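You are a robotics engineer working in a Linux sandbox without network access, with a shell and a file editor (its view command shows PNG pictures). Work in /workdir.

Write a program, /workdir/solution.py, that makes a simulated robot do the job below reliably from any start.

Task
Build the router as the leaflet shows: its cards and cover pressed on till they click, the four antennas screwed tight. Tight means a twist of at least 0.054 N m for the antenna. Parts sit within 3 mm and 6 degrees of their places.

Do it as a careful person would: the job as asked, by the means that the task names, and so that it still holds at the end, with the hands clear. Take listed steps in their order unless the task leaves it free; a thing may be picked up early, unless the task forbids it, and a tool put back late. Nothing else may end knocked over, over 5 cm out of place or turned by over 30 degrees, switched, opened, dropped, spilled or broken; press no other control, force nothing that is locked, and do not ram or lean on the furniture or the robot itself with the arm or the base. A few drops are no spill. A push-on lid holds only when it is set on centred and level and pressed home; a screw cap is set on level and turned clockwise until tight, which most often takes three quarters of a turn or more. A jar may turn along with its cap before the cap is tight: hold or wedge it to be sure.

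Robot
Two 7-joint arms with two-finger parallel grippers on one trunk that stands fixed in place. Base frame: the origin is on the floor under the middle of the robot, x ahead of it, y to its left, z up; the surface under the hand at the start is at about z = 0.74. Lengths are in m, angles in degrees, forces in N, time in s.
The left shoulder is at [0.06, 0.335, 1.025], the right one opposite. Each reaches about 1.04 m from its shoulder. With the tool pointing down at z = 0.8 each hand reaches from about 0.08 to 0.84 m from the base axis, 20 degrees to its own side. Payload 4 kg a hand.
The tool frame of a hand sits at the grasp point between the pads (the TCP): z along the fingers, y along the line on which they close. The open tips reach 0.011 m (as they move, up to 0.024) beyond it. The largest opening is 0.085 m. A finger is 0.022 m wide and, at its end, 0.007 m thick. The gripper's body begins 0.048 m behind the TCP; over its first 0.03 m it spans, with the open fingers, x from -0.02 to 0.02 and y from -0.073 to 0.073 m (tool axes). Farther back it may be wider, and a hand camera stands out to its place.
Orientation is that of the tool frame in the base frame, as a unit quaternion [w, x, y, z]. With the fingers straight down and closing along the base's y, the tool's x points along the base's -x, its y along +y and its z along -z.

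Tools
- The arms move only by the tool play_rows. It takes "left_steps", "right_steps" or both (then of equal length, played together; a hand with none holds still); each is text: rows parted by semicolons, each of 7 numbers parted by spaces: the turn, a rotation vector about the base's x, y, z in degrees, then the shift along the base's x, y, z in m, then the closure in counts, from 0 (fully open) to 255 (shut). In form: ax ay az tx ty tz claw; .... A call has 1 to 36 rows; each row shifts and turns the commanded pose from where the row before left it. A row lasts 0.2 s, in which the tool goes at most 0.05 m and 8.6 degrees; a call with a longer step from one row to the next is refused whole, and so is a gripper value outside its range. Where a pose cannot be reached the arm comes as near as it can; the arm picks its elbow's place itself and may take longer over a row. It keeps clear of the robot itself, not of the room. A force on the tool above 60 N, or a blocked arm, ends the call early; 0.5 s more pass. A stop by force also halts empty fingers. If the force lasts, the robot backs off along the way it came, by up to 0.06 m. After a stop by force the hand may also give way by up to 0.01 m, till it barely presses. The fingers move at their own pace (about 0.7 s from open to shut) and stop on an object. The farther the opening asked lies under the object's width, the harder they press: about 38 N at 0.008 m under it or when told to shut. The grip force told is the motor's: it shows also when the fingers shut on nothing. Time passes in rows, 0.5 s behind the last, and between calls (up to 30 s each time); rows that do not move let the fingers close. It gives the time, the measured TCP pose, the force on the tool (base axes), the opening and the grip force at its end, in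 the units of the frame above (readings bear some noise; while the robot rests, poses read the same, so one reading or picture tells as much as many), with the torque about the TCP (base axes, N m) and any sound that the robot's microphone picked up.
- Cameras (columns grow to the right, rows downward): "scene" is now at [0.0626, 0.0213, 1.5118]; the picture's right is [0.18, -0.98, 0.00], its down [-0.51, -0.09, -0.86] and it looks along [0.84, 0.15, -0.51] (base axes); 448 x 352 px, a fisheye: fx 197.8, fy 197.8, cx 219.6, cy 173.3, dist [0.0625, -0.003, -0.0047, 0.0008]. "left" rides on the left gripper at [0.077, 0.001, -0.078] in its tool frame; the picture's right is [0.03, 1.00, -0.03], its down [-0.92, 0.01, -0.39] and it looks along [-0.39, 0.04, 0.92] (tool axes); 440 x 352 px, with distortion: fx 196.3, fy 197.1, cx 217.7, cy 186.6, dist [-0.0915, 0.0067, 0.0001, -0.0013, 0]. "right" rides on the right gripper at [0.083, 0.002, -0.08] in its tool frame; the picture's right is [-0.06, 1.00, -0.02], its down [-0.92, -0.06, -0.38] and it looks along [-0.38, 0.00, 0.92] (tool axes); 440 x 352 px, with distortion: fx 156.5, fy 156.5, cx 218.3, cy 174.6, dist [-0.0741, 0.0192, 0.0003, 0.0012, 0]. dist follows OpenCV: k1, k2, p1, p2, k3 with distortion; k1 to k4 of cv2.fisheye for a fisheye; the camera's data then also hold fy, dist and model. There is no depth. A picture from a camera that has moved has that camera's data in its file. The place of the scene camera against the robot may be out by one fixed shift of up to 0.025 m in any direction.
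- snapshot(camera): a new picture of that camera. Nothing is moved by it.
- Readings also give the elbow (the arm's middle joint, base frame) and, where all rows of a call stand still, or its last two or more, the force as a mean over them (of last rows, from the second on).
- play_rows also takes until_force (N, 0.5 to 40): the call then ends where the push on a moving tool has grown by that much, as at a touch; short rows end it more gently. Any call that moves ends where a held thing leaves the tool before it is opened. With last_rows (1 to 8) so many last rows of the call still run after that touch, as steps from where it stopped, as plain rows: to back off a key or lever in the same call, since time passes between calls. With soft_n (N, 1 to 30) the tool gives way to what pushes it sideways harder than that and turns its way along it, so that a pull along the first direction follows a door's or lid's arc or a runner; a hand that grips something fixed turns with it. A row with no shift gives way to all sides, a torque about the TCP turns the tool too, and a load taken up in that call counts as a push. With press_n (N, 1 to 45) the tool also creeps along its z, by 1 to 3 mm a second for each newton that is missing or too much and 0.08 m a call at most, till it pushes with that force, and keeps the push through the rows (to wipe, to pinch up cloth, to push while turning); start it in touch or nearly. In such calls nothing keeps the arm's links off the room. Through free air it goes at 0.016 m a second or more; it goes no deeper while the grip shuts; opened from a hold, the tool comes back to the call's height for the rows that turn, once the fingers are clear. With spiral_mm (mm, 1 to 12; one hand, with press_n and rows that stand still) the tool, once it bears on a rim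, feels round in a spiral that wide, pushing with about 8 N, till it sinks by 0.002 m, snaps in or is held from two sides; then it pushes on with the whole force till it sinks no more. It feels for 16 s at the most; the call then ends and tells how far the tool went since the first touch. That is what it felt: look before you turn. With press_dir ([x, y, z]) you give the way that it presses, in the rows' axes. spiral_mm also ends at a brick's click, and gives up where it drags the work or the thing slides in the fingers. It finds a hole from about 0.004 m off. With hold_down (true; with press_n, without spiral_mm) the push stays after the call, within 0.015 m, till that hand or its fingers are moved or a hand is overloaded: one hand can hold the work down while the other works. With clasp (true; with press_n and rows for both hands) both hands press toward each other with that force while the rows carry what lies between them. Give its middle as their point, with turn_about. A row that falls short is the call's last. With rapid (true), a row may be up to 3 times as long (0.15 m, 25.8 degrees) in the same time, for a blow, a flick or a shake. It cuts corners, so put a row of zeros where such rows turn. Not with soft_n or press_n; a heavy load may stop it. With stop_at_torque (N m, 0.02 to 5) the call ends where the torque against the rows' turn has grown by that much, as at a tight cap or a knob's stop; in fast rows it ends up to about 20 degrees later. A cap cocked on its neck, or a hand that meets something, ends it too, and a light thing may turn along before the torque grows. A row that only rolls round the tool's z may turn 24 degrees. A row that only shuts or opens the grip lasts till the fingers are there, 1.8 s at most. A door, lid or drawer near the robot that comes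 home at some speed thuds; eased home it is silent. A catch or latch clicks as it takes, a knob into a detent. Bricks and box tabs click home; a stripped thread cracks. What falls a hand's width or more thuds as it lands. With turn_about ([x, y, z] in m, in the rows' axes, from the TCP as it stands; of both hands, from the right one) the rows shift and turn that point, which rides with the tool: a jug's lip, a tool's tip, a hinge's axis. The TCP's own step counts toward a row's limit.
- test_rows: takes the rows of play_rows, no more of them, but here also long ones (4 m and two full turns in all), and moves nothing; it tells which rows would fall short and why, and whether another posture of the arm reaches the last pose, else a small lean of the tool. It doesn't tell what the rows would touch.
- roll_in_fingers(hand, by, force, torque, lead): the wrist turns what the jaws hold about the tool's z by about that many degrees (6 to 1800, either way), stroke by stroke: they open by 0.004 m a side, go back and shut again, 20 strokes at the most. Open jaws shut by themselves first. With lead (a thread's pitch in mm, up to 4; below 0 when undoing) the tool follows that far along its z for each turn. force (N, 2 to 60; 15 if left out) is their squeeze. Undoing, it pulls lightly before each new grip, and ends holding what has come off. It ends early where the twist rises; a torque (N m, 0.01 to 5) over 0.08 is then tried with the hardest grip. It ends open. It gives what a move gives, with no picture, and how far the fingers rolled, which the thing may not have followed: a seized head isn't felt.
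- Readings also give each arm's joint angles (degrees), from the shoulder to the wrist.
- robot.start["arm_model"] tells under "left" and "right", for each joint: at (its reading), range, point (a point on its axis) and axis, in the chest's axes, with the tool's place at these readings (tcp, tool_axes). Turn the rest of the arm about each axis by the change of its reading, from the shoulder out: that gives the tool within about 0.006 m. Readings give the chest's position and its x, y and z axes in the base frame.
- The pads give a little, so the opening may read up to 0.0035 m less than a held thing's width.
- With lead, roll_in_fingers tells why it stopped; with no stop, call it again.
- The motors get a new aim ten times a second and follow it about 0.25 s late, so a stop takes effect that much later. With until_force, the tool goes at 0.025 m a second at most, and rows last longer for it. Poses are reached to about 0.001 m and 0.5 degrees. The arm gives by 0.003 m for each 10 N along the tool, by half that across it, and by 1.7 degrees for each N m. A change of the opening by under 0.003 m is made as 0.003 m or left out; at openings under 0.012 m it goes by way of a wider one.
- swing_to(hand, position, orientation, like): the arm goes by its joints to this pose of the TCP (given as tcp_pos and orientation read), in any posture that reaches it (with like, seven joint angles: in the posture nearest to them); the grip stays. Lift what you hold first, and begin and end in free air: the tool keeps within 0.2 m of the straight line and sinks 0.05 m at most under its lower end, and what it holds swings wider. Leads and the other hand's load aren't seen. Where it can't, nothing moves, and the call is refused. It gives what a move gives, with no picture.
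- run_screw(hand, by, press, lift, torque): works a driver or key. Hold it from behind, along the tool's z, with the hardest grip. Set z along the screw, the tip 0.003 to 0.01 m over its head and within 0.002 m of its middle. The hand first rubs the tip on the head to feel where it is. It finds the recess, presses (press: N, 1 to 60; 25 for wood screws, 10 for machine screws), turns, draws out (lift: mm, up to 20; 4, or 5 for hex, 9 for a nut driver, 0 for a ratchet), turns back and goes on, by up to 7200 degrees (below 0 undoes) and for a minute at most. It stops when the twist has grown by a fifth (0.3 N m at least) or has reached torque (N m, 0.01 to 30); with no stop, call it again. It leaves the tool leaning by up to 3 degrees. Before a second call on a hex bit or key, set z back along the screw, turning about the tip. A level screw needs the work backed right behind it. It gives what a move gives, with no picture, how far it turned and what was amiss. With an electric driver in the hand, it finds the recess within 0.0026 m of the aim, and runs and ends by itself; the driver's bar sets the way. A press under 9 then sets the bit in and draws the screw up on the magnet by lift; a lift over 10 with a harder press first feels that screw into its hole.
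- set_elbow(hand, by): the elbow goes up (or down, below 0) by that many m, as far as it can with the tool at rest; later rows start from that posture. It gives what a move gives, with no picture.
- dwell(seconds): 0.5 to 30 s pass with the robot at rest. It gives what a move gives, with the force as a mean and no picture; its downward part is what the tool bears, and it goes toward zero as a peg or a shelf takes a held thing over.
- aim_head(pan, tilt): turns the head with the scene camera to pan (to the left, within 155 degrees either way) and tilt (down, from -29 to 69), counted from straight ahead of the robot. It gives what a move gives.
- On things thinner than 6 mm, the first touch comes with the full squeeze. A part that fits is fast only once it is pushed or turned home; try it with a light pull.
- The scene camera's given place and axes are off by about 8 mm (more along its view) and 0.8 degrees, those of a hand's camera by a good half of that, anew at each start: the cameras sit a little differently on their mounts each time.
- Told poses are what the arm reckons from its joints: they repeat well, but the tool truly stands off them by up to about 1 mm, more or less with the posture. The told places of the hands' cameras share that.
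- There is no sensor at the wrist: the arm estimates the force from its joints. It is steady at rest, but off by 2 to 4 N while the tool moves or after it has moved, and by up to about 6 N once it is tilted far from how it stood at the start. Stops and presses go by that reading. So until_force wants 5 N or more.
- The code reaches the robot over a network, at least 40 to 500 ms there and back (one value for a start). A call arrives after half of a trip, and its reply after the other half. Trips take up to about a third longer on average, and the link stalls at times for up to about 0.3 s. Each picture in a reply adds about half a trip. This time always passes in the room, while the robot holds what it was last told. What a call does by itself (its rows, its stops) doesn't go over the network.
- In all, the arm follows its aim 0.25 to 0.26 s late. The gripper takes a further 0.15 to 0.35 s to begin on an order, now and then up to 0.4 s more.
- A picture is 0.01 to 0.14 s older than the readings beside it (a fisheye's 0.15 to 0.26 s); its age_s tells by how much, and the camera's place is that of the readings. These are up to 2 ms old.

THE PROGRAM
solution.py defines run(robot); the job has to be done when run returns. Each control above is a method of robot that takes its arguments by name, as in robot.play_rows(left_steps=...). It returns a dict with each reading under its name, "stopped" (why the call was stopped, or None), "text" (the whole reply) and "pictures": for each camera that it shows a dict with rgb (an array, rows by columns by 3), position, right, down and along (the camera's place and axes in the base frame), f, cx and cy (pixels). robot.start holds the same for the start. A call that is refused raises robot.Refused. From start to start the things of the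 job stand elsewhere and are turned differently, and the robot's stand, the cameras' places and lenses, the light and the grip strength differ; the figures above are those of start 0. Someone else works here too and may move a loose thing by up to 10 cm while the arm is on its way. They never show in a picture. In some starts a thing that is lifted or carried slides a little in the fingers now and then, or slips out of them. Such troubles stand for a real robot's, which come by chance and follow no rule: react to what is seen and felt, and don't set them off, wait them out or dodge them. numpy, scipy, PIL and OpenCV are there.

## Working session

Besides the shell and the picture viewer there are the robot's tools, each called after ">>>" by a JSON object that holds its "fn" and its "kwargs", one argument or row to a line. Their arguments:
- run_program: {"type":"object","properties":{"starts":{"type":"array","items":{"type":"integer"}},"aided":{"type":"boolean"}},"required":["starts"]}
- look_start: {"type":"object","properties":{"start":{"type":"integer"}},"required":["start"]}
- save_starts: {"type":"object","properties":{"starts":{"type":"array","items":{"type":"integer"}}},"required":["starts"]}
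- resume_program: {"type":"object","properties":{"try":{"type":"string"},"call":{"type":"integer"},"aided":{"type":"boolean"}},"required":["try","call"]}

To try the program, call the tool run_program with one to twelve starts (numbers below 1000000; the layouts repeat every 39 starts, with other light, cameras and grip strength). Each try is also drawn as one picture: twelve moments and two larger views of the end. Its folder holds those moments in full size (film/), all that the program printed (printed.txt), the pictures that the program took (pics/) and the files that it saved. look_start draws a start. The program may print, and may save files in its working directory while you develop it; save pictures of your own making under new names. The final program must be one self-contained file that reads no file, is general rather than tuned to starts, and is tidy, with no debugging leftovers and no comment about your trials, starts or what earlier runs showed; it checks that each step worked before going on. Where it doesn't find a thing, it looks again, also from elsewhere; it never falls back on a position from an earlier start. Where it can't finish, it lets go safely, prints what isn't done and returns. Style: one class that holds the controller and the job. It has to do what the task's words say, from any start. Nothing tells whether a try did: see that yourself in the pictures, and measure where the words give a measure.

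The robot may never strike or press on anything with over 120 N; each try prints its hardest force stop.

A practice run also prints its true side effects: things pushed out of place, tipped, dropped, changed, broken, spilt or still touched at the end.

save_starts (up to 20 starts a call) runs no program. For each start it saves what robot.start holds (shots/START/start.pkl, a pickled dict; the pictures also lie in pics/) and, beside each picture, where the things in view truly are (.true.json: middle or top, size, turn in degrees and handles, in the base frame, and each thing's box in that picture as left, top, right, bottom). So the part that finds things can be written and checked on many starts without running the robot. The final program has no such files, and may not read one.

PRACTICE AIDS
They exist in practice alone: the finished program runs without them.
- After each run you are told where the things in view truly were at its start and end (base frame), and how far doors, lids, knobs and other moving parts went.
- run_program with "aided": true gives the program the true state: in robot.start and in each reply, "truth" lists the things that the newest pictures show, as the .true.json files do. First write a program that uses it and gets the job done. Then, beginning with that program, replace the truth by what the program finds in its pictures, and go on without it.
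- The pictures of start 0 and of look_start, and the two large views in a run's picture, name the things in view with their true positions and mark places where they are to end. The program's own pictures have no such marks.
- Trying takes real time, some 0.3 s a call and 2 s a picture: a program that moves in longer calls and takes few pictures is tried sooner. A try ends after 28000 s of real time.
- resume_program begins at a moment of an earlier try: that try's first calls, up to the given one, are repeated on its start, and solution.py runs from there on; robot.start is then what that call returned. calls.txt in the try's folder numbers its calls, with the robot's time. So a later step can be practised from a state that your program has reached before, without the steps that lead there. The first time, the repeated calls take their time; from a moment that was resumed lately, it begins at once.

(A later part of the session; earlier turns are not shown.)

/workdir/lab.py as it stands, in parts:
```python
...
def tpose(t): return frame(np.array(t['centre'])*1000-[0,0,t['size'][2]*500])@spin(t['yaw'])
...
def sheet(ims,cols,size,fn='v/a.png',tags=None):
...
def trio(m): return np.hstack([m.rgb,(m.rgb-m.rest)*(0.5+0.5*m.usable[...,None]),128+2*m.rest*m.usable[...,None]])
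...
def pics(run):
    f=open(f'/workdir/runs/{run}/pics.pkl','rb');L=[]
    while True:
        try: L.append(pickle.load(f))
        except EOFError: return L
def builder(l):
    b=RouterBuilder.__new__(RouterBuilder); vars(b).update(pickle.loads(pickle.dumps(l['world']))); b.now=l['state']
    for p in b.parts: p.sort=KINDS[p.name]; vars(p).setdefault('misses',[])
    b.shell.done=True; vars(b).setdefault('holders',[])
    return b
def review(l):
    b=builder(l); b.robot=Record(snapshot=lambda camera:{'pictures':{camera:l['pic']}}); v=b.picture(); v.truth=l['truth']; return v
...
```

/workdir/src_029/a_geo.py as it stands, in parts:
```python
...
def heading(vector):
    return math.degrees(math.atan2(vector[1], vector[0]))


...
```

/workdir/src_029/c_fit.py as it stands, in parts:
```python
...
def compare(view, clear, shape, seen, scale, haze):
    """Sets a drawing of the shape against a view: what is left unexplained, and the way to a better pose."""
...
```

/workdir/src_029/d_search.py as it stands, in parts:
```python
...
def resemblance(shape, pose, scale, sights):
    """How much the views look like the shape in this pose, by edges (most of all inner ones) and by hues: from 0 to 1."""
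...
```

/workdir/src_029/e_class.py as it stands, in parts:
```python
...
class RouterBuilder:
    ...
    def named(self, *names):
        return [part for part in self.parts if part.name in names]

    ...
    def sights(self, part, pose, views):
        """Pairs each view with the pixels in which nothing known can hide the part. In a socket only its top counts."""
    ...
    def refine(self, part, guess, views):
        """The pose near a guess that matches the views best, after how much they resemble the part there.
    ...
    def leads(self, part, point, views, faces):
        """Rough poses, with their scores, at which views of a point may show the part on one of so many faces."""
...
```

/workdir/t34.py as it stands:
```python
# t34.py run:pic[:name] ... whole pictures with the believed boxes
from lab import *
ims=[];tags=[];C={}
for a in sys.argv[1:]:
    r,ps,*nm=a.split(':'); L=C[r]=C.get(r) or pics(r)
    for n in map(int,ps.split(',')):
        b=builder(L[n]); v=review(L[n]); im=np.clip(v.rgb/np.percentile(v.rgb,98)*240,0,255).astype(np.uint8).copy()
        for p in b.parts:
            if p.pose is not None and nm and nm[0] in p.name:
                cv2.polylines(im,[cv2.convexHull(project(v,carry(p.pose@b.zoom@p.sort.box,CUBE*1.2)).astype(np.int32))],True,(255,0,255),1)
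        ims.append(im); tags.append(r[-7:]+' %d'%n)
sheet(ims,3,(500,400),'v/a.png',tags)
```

```bash
cd /workdir && grep -n "small" runs/029_start21/moves.txt | grep "pick_out" | cut -c1-70 | awk '{printf "%s%s=%s  ", $1,$2,$NF} END{print ""}' | fold -w 220 | head -20; awk '/=== .*small/{f=1} f' runs/029_start21/moves.txt | grep -v "refine\|pick_out" | sed -n 1,70p | cut -c1-180; ls runs/029_start21/../ | tail -3; head -c 1500 runs/029_start21/moves.txt | head -5
```

```text
117:[68p30=0.59  123:[68p30=0.59  129:[68p30=0.59  135:[68p30=0.36  147:[68p30=0.00  153:[72p32=0.17  159:[72p32=0.17  171:[72p32=0.30  177:[76p34=0.35  183:[76p34=0.35  195:[76p34=0.35  201:[80p36=0.68  207:[80p36=0.68 
 343:[276p83=0.25  349:[280p85=0.32  355:[280p85=0.32  367:[280p85=0.48  380:[286p88=0.27  386:[290p90=0.35  392:[290p90=0.35  404:[290p90=0.41  410:[294p92=0.48  416:[294p92=0.48  429:[300p95=0.31  435:[304p97=0.42  441
:[304p97=0.42  453:[304p97=0.42  459:[308p99=0.26  465:[308p99=0.26  477:[308p99=0.23  483:[312p101=0.29  489:[312p101=0.29  501:[312p101=0.11  507:[316p103=0.27  513:[316p103=0.27  525:[316p103=0.39  531:[320p105=0.35  
537:[320p105=0.35  549:[320p105=0.35  555:[324p107=0.47  561:[324p107=0.47  573:[324p107=0.47  579:[328p109=0.17  585:[328p109=0.17  597:[328p109=0.28  603:[332p111=0.36  609:[332p111=0.36  621:[332p111=0.35  627:[336p11
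3=0.05  633:[336p113=0.05  645:[336p113=0.19  651:[340p115=0.20  657:[340p115=0.20  669:[340p115=0.22  675:[344p117=0.33  681:[344p117=0.33  693:[344p117=0.32  699:[349p119=0.25  705:[349p119=0.25  717:[349p119=0.25  723
:[353p121=0.27  729:[353p121=0.27  741:[353p121=0.28  747:[357p123=0.41  753:[357p123=0.41  765:[357p123=0.43  771:[361p125=0.31  777:[361p125=0.31  789:[361p125=0.31  791:[365p127=0.02  793:[365p127=0.02  803:[365p127=0
.06  809:[369p129=0.00  815:[369p129=0.00  827:[369p129=0.36  833:[374p131=0.42  839:[374p131=0.42  852:[382p134=0.23  873:[397p138=0.15  879:[401p140=0.34  885:[401p140=0.34  897:[401p140=0.46  903:[405p142=0.31  909:[4
05p142=0.31  921:[405p142=0.20  927:[409p144=0.26  933:[409p144=0.26  945:[409p144=0.30  951:[413p146=0.33  957:[413p146=0.33  969:[413p146=0.37  975:[417p148=0.27  981:[417p148=0.27  993:[417p148=0.40  999:[421p150=0.25
  1005:[421p150=0.25  1017:[421p150=0.29  1023:[425p152=0.27  1029:[425p152=0.27  1041:[425p152=0.30  1047:[429p154=0.38  1053:[429p154=0.38  1065:[429p154=0.34  1071:[433p156=0.06  1077:[433p156=0.06  1089:[433p156=0.10
  1095:[437p158=0.24  1101:[437p158=0.24  1113:[437p158=0.24  1119:[441p160=0.38  1125:[441p160=0.38  1137:[441p160=0.38  1144:[448p162=0.27  1150:[448p162=0.27  1162:[448p162=0.26  1168:[452p164=0.23  1174:[452p164=0.23
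  1186:[452p164=0.23  1192:[456p166=0.39  1198:[456p166=0.39  1210:[456p166=0.41  1216:[460p168=0.38  1222:[460p168=0.38  1234:[460p168=0.38  1237:[464p170=0.02  1240:[464p170=0.02  1250:[464p170=0.05  1256:[469p172=0.00
  1262:[469p172=0.00  1274:[469p172=0.34  1280:[474p174=0.40  1286:[474p174=0.40  1299:[480p177=0.29  1316:[488p181=0.27  1322:[492p183=0.29  1328:[492p183=0.29  1340:[492p183=0.39  1346:[496p185=0.22  1352:[496p185=0.22
  1364:[496p185=0.15  1370:[500p187=0.40  1376:[500p187=0.40  1388:[500p187=0.26  1394:[504p189=0.48  1400:[504p189=0.48  
[270 p80 t544] === install small heat sink wall 964
[382 p134 t833] sits small heat sink False [ 484.92 -275.55  -19.5 ] 0.0 86.5
[382 p134 t833] plan small heat sink right cost 1.5 w 21 open 38 lean 10 -> right cost 1.0 w 21 open 38 lean 10  True
[387 p135 t852] line_up [-0.04  0.05 -0.09  0.26  0.11 -0.06]
[388 p135 t854]     play_ r {'until_force': 6}  {} F [0.1, 0.3, 1.4] M [0.07, -0.07, 0.19] [ 440.9 -424.5  770.7] w 0.0381 0.0
[388 p135 t854] feel [ 0.36 -0.25  0.81  0.26  0.11 -0.06]
[388 p135 t854] straddle 0.8 err [-267.3 -115.3   -0.5] yaw -12.9 tilt 0.0/0
[391 p135 t858] take small heat sink False 38.1 [ -15.   34.  -11.  118.   33.   31. -110.]
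[444 p160 t1001]     swing r {}  {} F [1.5, 1.2, -0.3] M [-0.02, 0.17, 0.03] [ 400.  -419.4 1050.1] w 0.0851 0.1
[480 p177 t1086] sits small heat sink False [ 539.35 -248.43   -8.84] 90.0 19.6
[480 p177 t1086] plan small heat sink right cost 2.7 w 15 open 31 lean 0 -> right cost 2.5 w 15 open 31 lean 0  False
[482 p178 t1100] take small heat sink False 30.4 [-14.  36.  10. 108. -10.  37. -52.]
[510 p192 t1166] sits small heat sink False [398.55   1.39 -19.5 ] 0.0 9.6
[510 p192 t1166] plan small heat sink right cost 0.9 w 21 open 38 lean 10 -> right cost 1.0 w 21 open 38 lean 10  True
[515 p193 t1175] line_up [-0.25  0.1   0.21 -0.07 -0.2  -0.1 ]
[516 p193 t1178]     play_ r {'until_force': 6}  {} F [1.0, -0.2, 3.3] M [0.16, 0.16, 0.07] [ 706.  -312.   770.5] w 0.0381 0.3
[516 p193 t1178] feel [ 0.45 -0.1   0.61 -0.08 -0.2   0.02]
[516 p193 t1178] straddle 0.6 err [-0.4 -0.3 -0.5] yaw -0.3 tilt 0.0/0
[518 p193 t1181] take small heat sink True 21.3 [-10.  55. -21.  71.  20.  48.   2.]
[520 p194 t1184] check_base [-0.22  0.07 -0.37] err [-1.7 -0.5 -0.4] yaw -0.4 tilt 0.0/0
[522 p194 t1188] line_up [ 0.13  0.14 -0.29 -0.05 -0.16  0.14]
[523 p194 t1191]     play_ r {'until_force': 6} stopped in row 9 (right hand): the force on the tool changed by as much as was asked; the  {} F [0.8, 2.2, 1.0] M [-0.15, 0.12, -0.0
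[523 p194 t1191] feel [ 0.23  0.34  0.79 -0.06 -0.04  0.14]
[523 p194 t1191] lower True
[531 p197 t1200] check_base [-0.05  0.27  0.24] err [-1.4 -0.4 -0.4] yaw -0.2 tilt 0.0/0
[531 p197 t1200] sits small heat sink True [-0.14  0.3   1.51] 1.1 -0.2
[531 p197 t1200] === install small heat sink wall 1872
[537 p200 t1208] sits small heat sink False [397.42 148.53 -11.75] 0.0 21.8
[537 p200 t1208] plan small heat sink right cost 0.9 w 21 open 38 lean 10 -> right cost 1.2 w 21 open 34 lean 10  True
[543 p201 t1220] line_up [ 0.07 -0.19  0.67 -0.15 -0.32  0.02]
[544 p201 t1222]     play_ r {'until_force': 6}  {} F [0.7, 1.5, 1.4] M [-0.11, 0.19, 0.07] [ 803.3 -258.4  777. ] w 0.0374 0.1
[544 p201 t1222] feel [-0.13 -0.19 -0.63 -0.14 -0.32 -0.1 ]
[544 p201 t1222] straddle -0.6 err [-0.7 -1.2 -0.8] yaw -0.3 tilt 0.0/0
[546 p201 t1225] take small heat sink True 21.3 [ 2. 68. -7. 35.  3. 67. 23.]
[548 p202 t1229] check_base [-0.08 -0.25 -0.02] err [-1.7 -0.4 -0.4] yaw -0.2 tilt 0.0/0
[549 p202 t1231] line_up [ 0.22  0.16  0.83 -0.19 -0.14  0.03]
[550 p202 t1234]     play_ r {'until_force': 6} stopped in row 11 (right hand): the force on the tool changed by as much as was asked; the {} F [1.3, 0.6, 0.9] M [0.06, 0.32, 0.1] 
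[550 p202 t1234] feel [ 0.22 -0.04  0.92 -0.2  -0.03  0.03]
[550 p202 t1234] lower True
[558 p205 t1243] check_base [0.16 0.18 0.02] err [-1.5 -0.5 -0.4] yaw -0.2 tilt 0.0/0
[558 p205 t1243] sits small heat sink True [-0.03  0.16  1.65] 0.2 -0.0
[558 p205 t1243] === install copper heat sink wall 1922
[564 p208 t1251] sits copper heat sink False [286.51 111.01 -11.77] 0.0 5.6
[564 p208 t1251] plan copper heat sink right cost 1.9 w 35 open 51 lean 20 -> right cost 2.3 w 35 open 47 lean 20  True
[567 p209 t1256] line_up [ 0.01 -0.3   0.55  0.02  0.09 -0.35]
[568 p209 t1258]     play_ r {'until_force': 6}  {} F [1.3, 1.0, 2.3] M [0.0, 0.35, 0.12] [744.2 -67.  779.6] w 0.0508 0.0
[568 p209 t1258] feel [ 0.11  0.    0.75  0.02  0.09 -0.35]
[568 p209 t1258] straddle 0.8 err [-0.  -0.2 -1.3] yaw -0.6 tilt 0.0/0
[570 p209 t1261] take copper heat sink True 34.7 [ 28.  57.  14.  62. -11.  42.  -5.]
[572 p210 t1265] check_base [ 0.11  0.11 -0.22] err [-1.4 -0.6 -0.4] yaw -0.4 tilt 0.0/0
[573 p210 t1267] line_up [-0.04 -0.24  0.89  0.15  0.08 -0.  ]
[574 p210 t1270]     play_ r {'until_force': 6} stopped in row 12 (right hand): the force on the tool changed by as much as was asked; the {} F [2.0, 1.1, 2.6] M [0.05, 0.4, 0.04] 
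[574 p210 t1270] feel [ 0.16  0.36 -0.22  0.15  0.08 -0.  ]
[574 p210 t1270] lower True
[582 p213 t1280] check_base [-0.34 -0.2   0.01] err [-1.6 -0.3 -0.4] yaw -0.4 tilt 0.0/0
[582 p213 t1280] sits copper heat sink True [ 0.38  0.46 -0.  ] 0.0 0.3
[582 p213 t1280] === install light guide wall 1964
[588 p216 t1288] sits light guide False [ 23.2  -76.08 -11.44] 0.0 -45.0
[588 p216 t1288] plan light guide right cost 1.3 w 9 open 25 lean 0 -> right cost 1.4 w 9 open 25 lean 0  True
[594 p217 t1298] line_up [-0.16 -0.2  -0.09  0.15 -0.05  0.35]
[595 p217 t1300]     play_ r {'until_force': 6}  {} F [0.1, 1.3, 0.4] M [-0.05, 0.04, 0.1] [505.7 115.3 781. ] w 0.0248 0.1
[595 p217 t1300] feel [-0.46  0.1  -0.19  0.15 -0.05  0.35]
[595 p217 t1300] straddle -0.2 err [ 0.2 -0.8 -1.4] yaw -0.0 tilt 0.0/0
[597 p217 t1303] take light guide True 8.8 [ 52.  56.  18.  61. -16.  65.  16.]
[599 p218 t1306] check_base [ 0.88  0.21 -0.  ] 
[601 p218 t1310] line_up [ 0.17  0.06 -1.03  0.02 -0.02  0.15]
[602 p218 t1314]     play_ r {'until_force': 6} stopped in row 13 (right hand): the force on the tool changed by as much as was asked; the {} F [1.5, 1.1, 0.2] M [-0.13, 0.16, 0.17
[602 p218 t1314] feel [ 0.27  0.06  0.38  0.11 -0.09  0.15]
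[602 p218 t1314] lower True
[610 p221 t1324] check_base [ 0.5  -0.02  0.03] 
029_start24
029_start25
029_start26
[1 p0 t7]     swing l {}  {} F [-0.2, -0.6, 0.2] M [0.14, -0.11, -0.06] [ 399.8  420.2 1050.1] w 0.0851 0.1
[2 p0 t15]     swing r {}  {} F [0.2, 0.4, -0.2] M [0.0, -0.06, -0.01] [ 399.9 -420.3 1049.8] w 0.0851 0.1
[18 p8 t43] calibrate right 0.9674 [-0.81  3.61  1.21  0.12 -0.05  0.38] err [-0.2 -0.4 -2.3] yaw -0.2 tilt 0.0/0
[33 p15 t76] calibrate left 0.9674 [ 3.43  2.75 -1.96 -0.76  0.13  0.38] err [-0.2  0.7 -2.9] yaw -0.2 tilt 0.0/0
[40 p18 t92] refine antenna 0.58 3 [660. 375. 745.] err [ 0.6  0.6 -1.3] yaw -5.0 tilt 0.0/0
```

```bash
cd /workdir && python t34.py runs/029_start21:20,21,22,23,24,25:small >/dev/null 2>&1; echo done
```

```text
done
```

View /workdir/v/a.png

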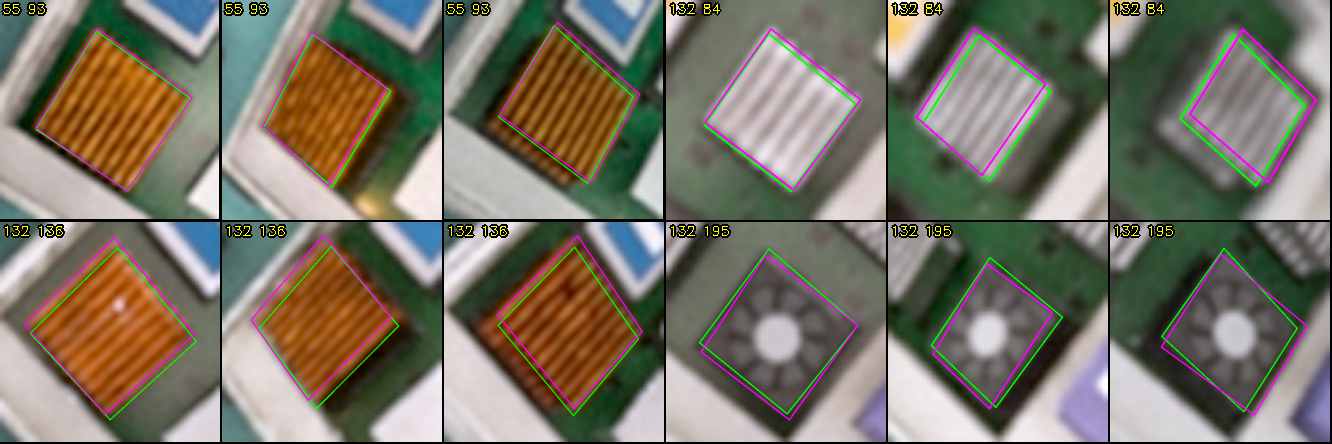

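```bash
cd /workdir && python t34.py runs/029_start21:20,21,22,23,24,25:small 2>&1 | tail -5; cat lab.py; sed -n 110,210p runs/029_start21/moves.txt | grep small | awk '!s[$0]++' | cut -c1-100 | awk '$8>0.3' ; grep "small" runs/029_start21/moves.txt | grep -E "\[ 70[0-9]\. -31" | awk '!s[$0]++' | cut -c1-140
```

```text
    r,ps,*nm=a.split(':'); L=C[r]=C.get(r) or pics(r)
                                              ~~~~^^^
  File "/workdir/lab.py", line 60, in pics
    f=open(f'/workdir/runs/{run}/pics.pkl','rb');L=[]
FileNotFoundError: [Errno 2] No such file or directory: '/workdir/runs/runs/029_start21/pics.pkl'
import os
os.environ['OMP_NUM_THREADS']=os.environ['OPENBLAS_NUM_THREADS']='1'
import pickle,glob,time,sys
for _f in sorted(glob.glob('/workdir/src/*.py')): exec(compile(open(_f).read(),_f,'exec'))
cv2.setNumThreads(1)
np.set_printoptions(suppress=True,linewidth=220,precision=2)
STARTS=list(range(13))+[14]
def load(s): return pickle.load(open(glob.glob(f'/workdir/runs/01[01]_start{s}/log.pkl')[0],'rb'))
def toolpose(st,h):
    w,x,y,z=st[h+'_orientation']; return frame(np.array(st[h+'_tcp_pos'])*1000,Rotation.from_quat([x,y,z,w]).as_rotvec(degrees=True))
def mkview(l,mount=np.eye(4),soft=0.7,mask=True):
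    v=straighten(l['pic']); h=l['cam']; v.camera=v.told@mount; v.softness=soft; v.tool=toolpose(l['state'],h); v.hand=h
    v.opening=max(0,l['state'][h+'_gripper_width']*1000); v.truth=l['truth']; v.tag=l['tag']
    if mask: v.clear&=1-cv2.dilate(shadow(v,v.tool@gripper(v.opening)[:-1]),np.ones((3,3)))
    return v
def tpose(t): return frame(np.array(t['centre'])*1000-[0,0,t['size'][2]*500])@spin(t['yaw'])
def alltruth(L,name): return [t for l in L for t in l['truth'] or [] if name in t['name']]
def tscale(L):
    a=b=0
    for n,sz in (('teal',(880,340)),('shell',(250,160)),('cover',(250,136))):
        for t in alltruth(L,n)[:1]:
            a+=np.dot(sz,t['size'][:2])*1000;b+=np.dot(sz,sz)
    return a/b
def save(fn,im): cv2.imwrite(fn,np.clip(im,0,255).astype(np.uint8)[:,:,::-1])
def sheet(ims,cols,size,fn='v/a.png',tags=None):
    out=[]
    for i,im in enumerate(ims):
        k=min(size[0]/im.shape[1],size[1]/im.shape[0]); im=cv2.resize(np.float32(im),(int(im.shape[1]*k),int(im.shape[0]*k)),interpolation=cv2.INTER_CUBIC if k>1 else cv2.INTER_AREA)
        z=np.zeros((size[1]+2,size[0]+2,3),np.uint8); z[:im.shape[0],:im.shape[1]]=np.clip(im if im.ndim==3 else im[...,None],0,255)
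        if tags: cv2.putText(z,str(tags[i]),(2,13),0,0.45,(0,0,0),3);cv2.putText(z,str(tags[i]),(2,13),0,0.45,(255,255,0),1)
        out.append(z)
    while len(out)%cols: out.append(out[0]*0)
    save(fn,np.vstack([np.hstack(out[i:i+cols]) for i in range(0,len(out),cols)]))
def trio(m): return np.hstack([m.rgb,(m.rgb-m.rest)*(0.5+0.5*m.usable[...,None]),128+2*m.rest*m.usable[...,None]])
def cost(m): return float((np.log1p((m.rest**2).sum(2)/300)*m.usable).sum()) if m else 0
def tune(make,p,keys,obs,steps):
    def c(p):
        m=make(p); return sum(cost(compare(v,cl,m,inv(v.camera)@P,s,0.3)) for v,cl,P,s in obs)
    for st in steps:
        for k in keys:
            a=[c({**p,k:p[k]+i*st}) for i in (-1,0,1)]; cur=a[0]+a[2]-2*a[1]
            p[k]+=st*float(np.clip((a[0]-a[2])/2/cur,-1.5,1.5) if cur>0 else np.argmin(a)-1)
        print({k:round(p[k],1) for k in keys},round(a[1]),flush=True)
    return p
def calib(): return pickle.load(open('/workdir/cal.pkl','rb'))[0]
def target(v,name):
    T=[t for t in v.truth if name in t['name']]
    return min(T,key=lambda t:norm(project(v,np.array(t['centre'])*1000)-v.middle+[0,25])) if T else None
TN={'shell':'router shell','main board':'main board','blue card':'blue radio card','red card':'red radio card','yellow card':'yellow radio card','small heat sink':'small heat sink','copper heat sink':'copper heat sink','fan':'cooling fan','light guide':'light guide','battery':'backup battery','cover':'router cover','antenna':'antenna'}
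def matcolour(v,S):
    pic,ok=plan_view(v,S@frame((0,-38,0)),390,140,6,v.clear)
    return np.median(pic[ok>0],axis=0)
def whiteratio(L,c,h):
    R=[]
    for l in L:
        if l['tag']=='cal' and l['cam']==h:
            v=mkview(l,c[h][1]); pic,ok=plan_view(v,c[h][0]@frame((0,0,18)),110,70,4,v.clear); R.append(np.percentile(pic[ok>0],75,axis=0)/matcolour(v,c[h][0]))
    return np.median(R,axis=0)
def pics(run):
    f=open(f'/workdir/runs/{run}/pics.pkl','rb');L=[]
    while True:
        try: L.append(pickle.load(f))
        except EOFError: return L
def builder(l):
    b=RouterBuilder.__new__(RouterBuilder); vars(b).update(pickle.loads(pickle.dumps(l['world']))); b.now=l['state']
    for p in b.parts: p.sort=KINDS[p.name]; vars(p).setdefault('misses',[])
    b.shell.done=True; vars(b).setdefault('holders',[])
    return b
def review(l):
    b=builder(l); b.robot=Record(snapshot=lambda camera:{'pictures':{camera:l['pic']}}); v=b.picture(); v.truth=l['truth']; return v
def near(l,name,pose):
    T=[t for t in l['truth'] if t['name']==TN[name]]
    return min(T,key=lambda t:norm(np.array(t['centre'])*1000-pose[:3,3])) if T else None
import re
def refines(run,nv=3):
    L=pics(run)
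    for line in open(f'/workdir/runs/{run}/moves.txt'):
        m=re.match(r'\[\d+ p(\d+) t\d+\] refine ([a-z ]+) ([\d.]+) %d \[(.*?)\]'%nv,line)
        if m:
            n=int(m[1]); b=builder(L[n-1]); pos=np.array(m[4].split(),float)
            ps=[p for p in b.named(m[2]) if p.pose is not None]
            if ps: yield n,b,min(ps,key=lambda p:norm(p.pose[:3,3]-pos)),[review(l) for l in L[n-nv:n]],L[n-1]
def seated(run,nv=2):
    L=pics(run)
    for line in open(f'/workdir/runs/{run}/moves.txt'):
        m=re.match(r'\[\d+ p(\d+) t\d+\] sits ([a-z ]+) (True|False) \[(.*?)\]',line)
        if m and norm(np.array(m[4].split(),float))<20:
            n=int(m[1]); b=builder(L[n-1]); p=[p for p in b.named(m[2]) if p.seat and not p.done][0]
            yield n,b,p,[review(l) for l in L[n-nv:n]],L[n-1]
[68 p30 t145] refine small heat sink 0.59 2 [ 805. -257.  745.] 
[68 p30 t145] refine small heat sink 0.36 2 [ 505. -302.  745.] 
[68 p30 t145] pick_out small heat sink 0.59
[68 p30 t145] pick_out small heat sink 0.36
[76 p34 t190] refine small heat sink 0.35 2 [ 711. -303.  737.] err [ 2.6  7.8 -0.5] yaw -7.5 tilt 0
[76 p34 t190] pick_out small heat sink 0.35
[80 p36 t201] refine small heat sink 0.43 2 [ 448. -126.  748.] 
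[80 p36 t201] refine small heat sink 0.50 2 [ 451. -170.  749.] 
[80 p36 t201] refine small heat sink 0.68 2 [ 445. -185.  738.] 
[80 p36 t201] refine small heat sink 0.32 2 [392.  95. 737.] 
[80 p36 t201] pick_out small heat sink 0.68
[312 p101 t654] refine small heat sink 0.29 2 [ 701. -313.  737.] err [-7.4 -2.4 -0.5] yaw -3.4 tilt 0.0/0
[324 p107 t684] refine small heat sink 0.47 2 [ 709. -314.  737.] err [ 1.1 -2.6 -0.5] yaw 0.5 tilt 0.0/0
[405 p142 t888] refine small heat sink 0.31 2 [ 704. -313.  737.] err [-4.3 -2.4 -0.5] yaw 13.6 tilt 0.0/0
[504 p189 t1156] refine small heat sink 0.48 2 [ 709. -313.  737.] err [ 1.3 -2.3 -0.5] yaw 1.6 tilt 0.0/0
[510 p192 t1166] refine small heat sink 0.68 3 [ 707. -311.  737.] err [-0.6 -0.5 -0.5] yaw -0.4 tilt 0.0/0
[512 p193 t1169] refine small heat sink 0.70 4 [ 708. -311.  737.] err [-0.4 -0.3 -0.5] yaw -0.3 tilt 0.0/0
```

```bash
cd /workdir && python t34.py 029_start21:20,21,22,23,24,25,26,27,34:small 2>&1 | tail -5; cat src/d_search.py
```

```text
# ---------------------------------------------------------------- searching pictures

def palette(shape, pose):
    """The colour of each patch of a shape in a pose: what faces up is brightest."""
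    light = 0.55 + 0.45 * np.maximum(shape.facing @ pose[2, :3], 0)
    return np.float32([COLOURS[name.split()[0]] for name in shape.names] * light[:, None])


def sketch(shape, pose, scale, pitch, reach):
    """A shape as seen from far above: its colours and how much of each pixel it covers."""
    side = 2 * reach + 1
    above = Record(focal=1e4 / pitch, middle=np.array([reach, reach]), clear=np.ones((side, side)))
    drawn = render(shape, inv(frame((0, 0, 1e4), (180, 0, 0))) @ pose, scale, above, 0.7)
    colours, cover = np.zeros((side, side, 3), np.float32), np.zeros((side, side), np.float32)
    cover[drawn.window] = 1 - drawn.share[0]
    colours[drawn.window] = np.tensordot(drawn.share, palette(shape, pose)[drawn.patches], (0, 0))
    return (colours / (cover[..., None] + 1e-3))[::-1].copy(), cover[::-1].copy()


def edge_ways(picture):
    """Per pixel the way that an edge runs there (as a doubled angle), much the same for faint and strong edges."""
    slope = (cv2.Scharr(picture, -1, 1, 0) + 1j * cv2.Scharr(picture, -1, 0, 1)) / 32
    way = (slope ** 2).sum(2) / (blur((np.abs(slope) ** 2).sum(2), 1.0) + 0.06 ** 2)
    return blur(np.dstack([way.real, way.imag]), 0.7)


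def tints(picture):
    """Per pixel a vector whose direction tells the hue and, more loosely, the brightness."""
    grey = np.maximum(picture.mean(-1, keepdims=True), 0) + 0.1
    return np.concatenate([(picture + 0.1) / grey - 1, 0.3 * np.log(grey / 0.7), np.full_like(grey, 0.2)], axis=-1)


def likeness(features, pattern, weights):
    """The cosine between a weighted pattern and a map of features, for each place of the pattern's middle."""
    def slide(image, kernel):
        return cv2.filter2D(image, -1, kernel, borderType=cv2.BORDER_REPLICATE)

    common = sum(slide(features[..., k], pattern[..., k] * weights) for k in range(pattern.shape[2]))
    own = ((pattern ** 2).sum(2) * weights).sum()
    return np.maximum(common, 0) / np.sqrt(own * np.maximum(slide((features ** 2).sum(2), weights), 0.3 * own))


def peaks(score, floor, apart, most):
    """The (row, column) of the highest places of a map, some way apart."""
    score, found = score.copy(), []
    while len(found) < most and score.max() > floor:
        row, column = np.unravel_index(score.argmax(), score.shape)
        found.append((row, column))
        cv2.circle(score, (int(column), int(row)), int(apart), -1, -1)
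    return found


def scan(view, clear, sort, scale, plane, half, lying=np.eye(4)):
    """Likely poses, with their scores, of a kind of part that lies on a plane within `half` of its origin."""
    size = np.abs(lying[:3, :3]) @ sort.size * scale
    lying = grounded(lying, sort.size * scale)
    top = plane @ frame(UP * min(size[2], 18))
    pitch = max(size[:2].max() / 60, (view.camera[2, 3] - top[2, 3]) / view.focal)
    half = round(half / pitch) * pitch
    picture, valid = plan_view(view, top, half, half, pitch, clear)
    edges, hues = edge_ways(picture / view.white) * valid[..., None], tints(picture / view.white)
    turns = np.arange(0, 360 if tilt(lying) > 1 else sort.repeat, 10 if size[:2].max() < 100 else 5)
    reach = int(norm(size[:2]) / 2 / pitch) + 6
    scores = np.empty((len(turns), *valid.shape))
    for score, turn in zip(scores, turns):
        colours, cover = sketch(sort.shape, spin(turn) @ lying, scale, pitch, reach)
        outlined = edge_ways(np.dstack([(colours - 0.5) * cover[..., None], 0.4 * cover]))
        score[:] = likeness(edges, outlined, cv2.dilate(cover, np.ones((5, 5)))) * likeness(hues, tints(colours), cover ** 4)
    best = scores.max(0) * (blur(valid.astype(np.float32), size[:2].min() / pitch / 3) > 0.8)
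    return [(best[row, column], plane @ frame((column * pitch - half, row * pitch - half, 0))
             @ spin(turns[scores[:, row, column].argmax()]) @ lying)
            for row, column in peaks(best, 0.1, size[:2].max() / pitch * 0.7, 6)]


def spot_rods(views, scale, plane, leans):
    """Likely poses, with their scores, of antennas that stand or lean on a plane: they are thin and dark in every view."""
    pitch, half = 2.5, 80
    cells = np.stack(np.mgrid[:58, -half:half, -half:half][::-1], axis=-1) * pitch
    votes = np.ones(cells.shape[:3], np.float32)
    for view in views:
        green = blur(view.rgb[..., 1] / view.white[1], 0.7)
        side = 2 * round(view.focal / 11) + 1
        around = cv2.morphologyEx(green, cv2.MORPH_CLOSE, np.ones((side, side)))
        dark = np.where(view.clear, np.clip((1 - green / (around + 0.01)) * 2.2, 0, 1) * (green < 0.42), 0.4)
        pixels = np.float32(project(view, carry(plane, cells.reshape(-1, 2 * half, 3))))
        votes *= cv2.remap(np.float32(dark), pixels, None, cv2.INTER_LINEAR, borderValue=0.4).reshape(votes.shape)
    poses = [spin(turn) @ frame(np.multiply((-70, 0, 6), nod(lean)[0, 2] * scale)) @ nod(lean)
             for lean in leans for turn in np.linspace(0, 360, lean // 2 + 2)[1:]]
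    lines = [np.rint(carry(pose, np.linspace(12 * UP, 134 * UP, 12) * scale) / pitch).astype(int) for pose in poses]
    scores = np.array([blur(np.mean([np.roll(votes[z], (-y, -x), (0, 1)) for x, y, z in line], axis=0), 0.8) for line in lines])
    best, which = scores.max(0), scores.argmax(0)
    return [(best[spot], plane @ frame(cells[0][spot]) @ poses[which[spot]]) for spot in peaks(best, 0.1, 6 + max(leans) / 8, 8)]


def resemblance(shape, pose, scale, sights):
    """How much the views look like the shape in this pose, by edges (most of all inner ones) and by hues: from 0 to 1."""
    def cosine(seen, drawn, weights, floor):
        common, found, due = (((a * b).sum(2) * weights).sum() for a, b in ((seen, drawn), (seen, seen), (drawn, drawn)))
        return max(common, 1e-6) / math.sqrt(max(found, floor * due) * due + 1e-9)

    total = 0
    for view, clear in sights:
        match = compare(view, clear, shape, inv(view.camera) @ pose, scale, 0.5)
        if match:
            cover = 1 - match.drawn.share[0]
            seen = match.rgb / view.white
            drawn = np.tensordot(match.drawn.share, palette(shape, pose)[match.drawn.patches], (0, 0))
            drawn += (1 - cover[..., None]) * match.shades[0] / view.white
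            weights = (cover > 0.1) + 2 * cv2.erode(np.float32(cover > 0.9), np.ones((7, 7)))
            total += (cosine(edge_ways(seen), edge_ways(drawn), match.usable * weights, 1)
                      * cosine(tints(blur(seen, 1.3)), tints(blur(drawn, 1.3)), match.usable * cover ** 4, 0))
    return total / len(sights)
```

View /workdir/v/a.png

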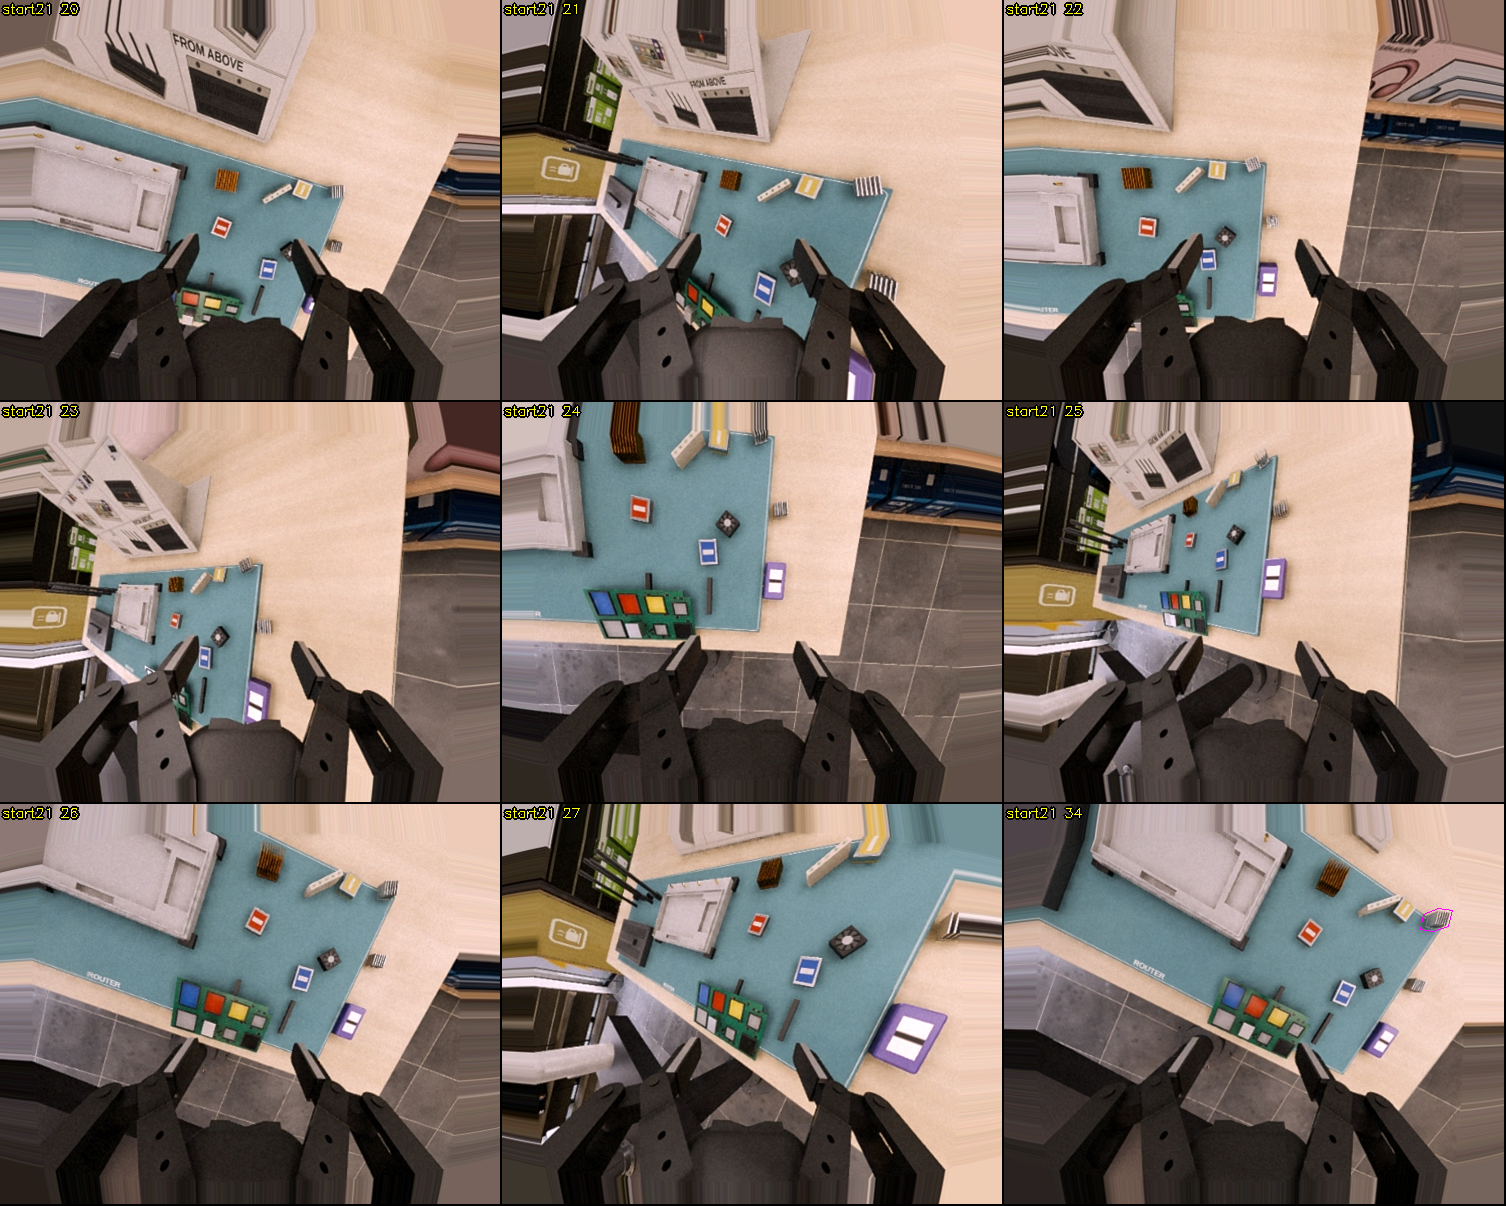

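```bash
cd /workdir && cat > t70.py <<'E'
from lab import *
L=pics('029_start21')
T=[t for l in L[:40] for t in l['truth'] if t['name']=='small heat sink' and t['centre'][1]<-0.3][0]
P=tpose(T); print(P[:3,3],T['yaw'])
ims=[];tags=[]
for n in (20,22,24,26,32,99,105,187):
    b=builder(L[n]); views=[review(l) for l in L[n:n+2]]
    p=[q for q in b.named('small heat sink') if q.pose is None][0]
    s=b.sights(p,P,views)
    r=[resemblance(p.sort.shape,P,b.scale,[x]) for x in s]
    sc,po=b.refine(p,P,views)
    print(n,np.round(r,2),round(sc,2),(po-P)[:3,3],[round(v.softness,2) for v in views],[round(norm(v.camera[:3,3]-P[:3,3])) for v in views])
    pt=P[:3,3]
    print('   leads',[(round(a,2),np.round((q-P)[:2,3]).tolist(),round(math.remainder(heading((inv(P)@q)[:,0]),180))) for a,q in b.leads(p,pt,views,1)[:3]])
    for v,cl in s:
        m=compare(v,cl,p.sort.shape,inv(v.camera)@P,b.scale,0.5)
        if m: ims.append(trio(m)); tags.append(n)
sheet(ims,4,(360,130),'v/a.png',tags)
E
python t70.py; cat src/c_fit.py | sed -n 60,194p
```

```text
[ 708.  -311.   737.5] -74.0
20 [0.66 0.82] 0.76 [-0.37 -0.03 -0.29] [0.6, 0.6] [326, 232]
   leads [(np.float64(0.58), [2.0, 9.0], -6), (np.float64(0.4), [97.0, 55.0], 14), (np.float64(0.35), [86.0, 74.0], 14)]
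22 [0.28 0.56] 0.45 [ 0.2   0.26 -0.29] [0.6, 0.6] [255, 220]
   leads [(np.float64(0.6), [96.0, 54.0], 14), (np.float64(0.5), [-108.0, -10.0], -6), (np.float64(0.47), [-129.0, -14.0], -6)]
24 [0.63 0.39] 0.46 [-1.77  0.03 -0.29] [0.6, 0.6] [279, 277]
   leads [(np.float64(0.58), [-9.0, 2.0], 4), (np.float64(0.49), [-112.0, -12.0], -6), (np.float64(0.46), [-131.0, -14.0], -6)]
26 [0.69 0.6 ] 0.65 [-0.28  0.04 -0.29] [0.6, 0.6] [343, 260]
   leads [(np.float64(0.64), [-7.0, 7.0], 4), (np.float64(0.52), [96.0, 56.0], 14), (np.float64(0.49), [-112.0, -9.0], 74)]
32 [0.52 0.  ] 0.36 [ 2.72  7.82 -0.29] [0.6, 0.6] [276, 213]
   leads [(np.float64(0.44), [4.0, 5.0], 4), (np.float64(0.28), [39.0, -145.0], 74), (np.float64(0.25), [11.0, -147.0], 74)]
99 [0.45 0.49] 0.42 [-3.33 -0.74 -0.29] [0.6, 0.6] [292, 342]
   leads [(np.float64(0.45), [-10.0, -3.0], -6), (np.float64(0.31), [-38.0, -10.0], 84), (np.float64(0.2), [73.0, -127.0], -16)]
105 [0.65 0.62] 0.53 [ 0.89 -1.55 -0.29] [0.6, 0.6] [263, 271]
   leads [(np.float64(0.5), [3.0, -2.0], 4), (np.float64(0.33), [-54.0, -14.0], 74), (np.float64(0.1), [129.0, -145.0], -16)]
187 [0.59 0.65] 0.5 [ 1.3  -1.79 -0.29] [0.6, 0.6] [262, 271]
   leads [(np.float64(0.48), [3.0, -2.0], 4), (np.float64(0.3), [-54.0, -14.0], 74), (np.float64(0.21), [-2.0, -134.0], -6)]
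        return image
    return cv2.GaussianBlur(image, (0, 0), width, borderType=cv2.BORDER_REPLICATE).reshape(image.shape)


def render(shape, seen, scale, view, softness):
    """Draws a shape whose pose in the camera's frame is `seen`: each patch's share in each pixel."""
    points = carry(seen, shape.points * scale)
    depth = np.maximum(points[:, 2], 5)
    pixels = points[:, :2] / depth[:, None] * view.focal + view.middle
    margin = int(4 * softness + 5)
    low = np.maximum(pixels.min(0).astype(int) - margin, 0)
    high = np.minimum(pixels.max(0).astype(int) + margin + 1, view.clear.shape[::-1])
    width, height = map(int, high - low)
    if min(width, height) < 12 or depth.max() < 20:
        return None
    fine = 4 if width * height < 20000 else 3
    corners = np.round(((pixels - low + 0.5) * fine - 0.5) * 16).astype(np.int32)
    eye = inv(seen)[:3, 3] / scale
    facing = np.flatnonzero(shape.normal @ eye > shape.level)
    below = np.abs(shape.heights[facing] - eye[2]).mean(1).round(3)
    away = norm(shape.middle[facing] - eye, axis=1) * (shape.normal[facing, 2] == 0)
    order = facing[np.lexsort((facing, -away, -below))]
    rank = np.zeros((height * fine, width * fine), np.uint8)
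    for number, face in enumerate(order, 1):
        cv2.fillPoly(rank, [corners[ring] for ring in shape.rings[face]], number, cv2.LINE_8, 4)
    patches, codes = np.unique(np.r_[0, shape.patch[order]], return_inverse=True)
    code = cv2.LUT(rank, np.resize(codes, 256).astype(np.uint8))
    share = np.stack([blur(cv2.resize(cv2.compare(code, k, cv2.CMP_EQ), (width, height), interpolation=cv2.INTER_AREA)
                           .astype(np.float32) / 255, softness) for k in range(len(patches))])
    return Record(window=np.s_[low[1]:high[1], low[0]:high[0]], fine=fine, depth=depth, order=order, rank=rank,
                  patches=patches, code=code, share=share, focal=view.focal * fine,
                  middle=(view.middle - low + 0.5) * fine - 0.5)


def colour_in(share, rgb, usable, softness):
    """The colour of each patch that best explains a picture, and its gentle changes from place to place."""
    weights, flat = (share * usable).reshape(len(share), -1), rgb.reshape(-1, 3)
    area = weights.sum(1)
    mean = (weights @ flat + 1e-3 * flat.mean(0)) / (area[:, None] + 1e-3)
    ridge = 0.02 * area + 0.3
    tones = np.linalg.solve(weights @ weights.T + np.diag(ridge), weights @ flat + ridge[:, None] * mean)
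    tones = np.clip(tones, 0, 270).astype(np.float32)
    rest = np.dstack([rgb - np.tensordot(share, tones, (0, 0)), np.ones_like(usable)])
    shades = np.empty(share.shape + (3,), np.float32)
    shades[:] = tones[:, None, None]
    for k, patch in enumerate(share):
        power, reach, floor = (16, 1.0, 0.003) if k == 0 else (4, 1.6, 0.03)
        pure = cv2.pow(patch * (patch > 0.1), power) * usable
        if pure.sum() > 15:
            local = cv2.resize(rest * pure[..., None], None, fx=1 / 3, fy=1 / 3, interpolation=cv2.INTER_AREA)
            local = blur(local, (1 + softness) / 2 * reach)
            shades[k] += cv2.resize(local[..., :3] / (local[..., 3:] + floor), usable.shape[::-1])
    return tones, area, shades


def edge_rates(shape, seen, scale, drawn, shades):
    """How a drawing's colours change with the shape's shift, turn and size; last, how much edge a pixel holds."""
    code, fine = drawn.code, drawn.fine
    upright, level = np.argwhere(code[:, 1:] != code[:, :-1]), np.argwhere(code[1:] != code[:-1])
    here, there = np.r_[upright, level], np.r_[upright + (0, 1), level + (1, 0)]
    row, column = (here // fine).T
    jump = shades[code[tuple(here.T)], row, column] - shades[code[tuple(there.T)], row, column]
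    face = drawn.order[np.maximum(drawn.rank[tuple(here.T)], drawn.rank[tuple(there.T)]).astype(int) - 1]
    ray = np.c_[((here + there)[:, ::-1] / 2 - drawn.middle) / drawn.focal, np.ones(len(here))]
    normal = shape.normal[face] @ seen[:3, :3].T
    depth = (shape.level[face] * scale + normal @ seen[:3, 3]) / np.minimum((normal * ray).sum(1), -1e-4)
    depth = np.clip(depth, np.minimum.reduceat(drawn.depth, shape.first)[face],
                    np.maximum.reduceat(drawn.depth, shape.first)[face])
    spot = carry(inv(seen), ray * depth[:, None])
    across = (there - here)[:, ::-1]
    push = (np.c_[across, -(across * ray[:, :2]).sum(1)] * (drawn.focal / fine ** 2 / depth)[:, None]) @ seen[:3, :3]
    rate = np.c_[push, np.radians(np.cross(spot, push)), (spot * push).sum(1) / 100]
    rates = np.c_[(jump[:, :, None] * rate[:, None]).reshape(-1, 21), np.full(len(here), 1 / fine)]
    height, width = drawn.share.shape[1:]
    gather = csr_matrix((np.ones(len(here), np.float32), (row * width + column, np.arange(len(here)))),
                        (width * height, len(here)))
    return (gather @ rates.astype(np.float32)).reshape(height, width, 22)


def compare(view, clear, shape, seen, scale, haze):
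    """Sets a drawing of the shape against a view: what is left unexplained, and the way to a better pose."""
    softness = math.hypot(view.softness, haze)
    drawn = render(shape, seen, scale, view, softness)
    if drawn is None:
        return None
    rgb = blur(view.rgb[drawn.window], haze)
    usable = (blur(clear[drawn.window].astype(np.float32), softness) > 0.97).astype(np.float32)
    if (usable * (1 - drawn.share[0])).sum() < 20:
        return None
    tones, area, shades = colour_in(drawn.share, rgb, usable, softness)
    rest = rgb - np.einsum("kyx,kyxc->yxc", drawn.share, shades)
    rates = blur(edge_rates(shape, seen, scale, drawn, shades), softness)
    near = (rates[..., 21] > 0.01) & (usable > 0)
    if near.sum() < 20:
        return None
    slopes = rates[near][:, :21].reshape(-1, 7)
    error = blur((rest * rest).sum(2), 0.8)[near]
    noise = np.median(error) + 6
    weighted = slopes * np.repeat(1 / (noise + error / 6) / 4 / (1 + softness ** 2), 3)[:, None]
    return Record(firmness=(weighted.T @ slopes).astype(float), pull=(weighted.T @ rest[near].ravel()).astype(float),
                  drawn=drawn, tones=tones, area=area, rgb=rgb, rest=rest, usable=usable, shades=shades, edges=rates[..., 21])


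def fit(shape, pose, scale, sights, spread, hazes, camera_spread=(1e-4,) * 6, guess=None):
    """Moves a shape till its drawings match the views; `sights` pairs each view with its usable pixels.

    `spread` says how far the pose (in its own axes) and the scale (percent) may be off, `camera_spread`
    the same for the camera on its bracket. The pictures are blurred by each of `hazes` in turn.
    """
    first_pose, first_scale, shifted = pose, scale, np.eye(4)
    pose = pose if guess is None else guess
    prior = 1 / np.r_[spread, [1e-4] * (7 - len(spread)), camera_spread] ** 2
    wobble = np.r_[[0.1] * 3, [0.03] * 3, 0.1] ** 2
    for haze in hazes:
        for _ in range(6):
            firmness = np.diag(prior)
            pull = -prior * np.r_[twist(inv(first_pose) @ pose), 100 * math.log(scale / first_scale), twist(shifted)]
            matches = []
            for view, clear in sights:
                eye = inv(pose) @ view.camera @ shifted
                match = compare(view, clear, shape, inv(eye), scale, haze)
                if match:
                    link = np.eye(7, 13)
                    link[:3, 7:10] = link[3:6, 10:] = -eye[:3, :3]
                    link[:3, 10:] = -np.radians(np.cross(eye[:3, 3], eye[:3, :3].T).T)
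                    eased = link.T @ inv(np.eye(7) + match.firmness * wobble)
                    firmness += eased @ match.firmness @ link
                    pull += eased @ match.pull
                    matches.append(match)
            step = np.linalg.solve(firmness, pull) * 1.2
            pose, shifted = pose @ frame(step[:3], step[3:6]), shifted @ frame(step[7:10], step[10:])
            scale *= math.exp(step[6] / 100)
            if np.abs(step).max() < 0.05 + 0.15 * haze:
                break
    return Record(pose=pose, scale=scale, shifted=shifted, matches=matches, doubt=np.sqrt(np.diag(inv(firmness))))
```

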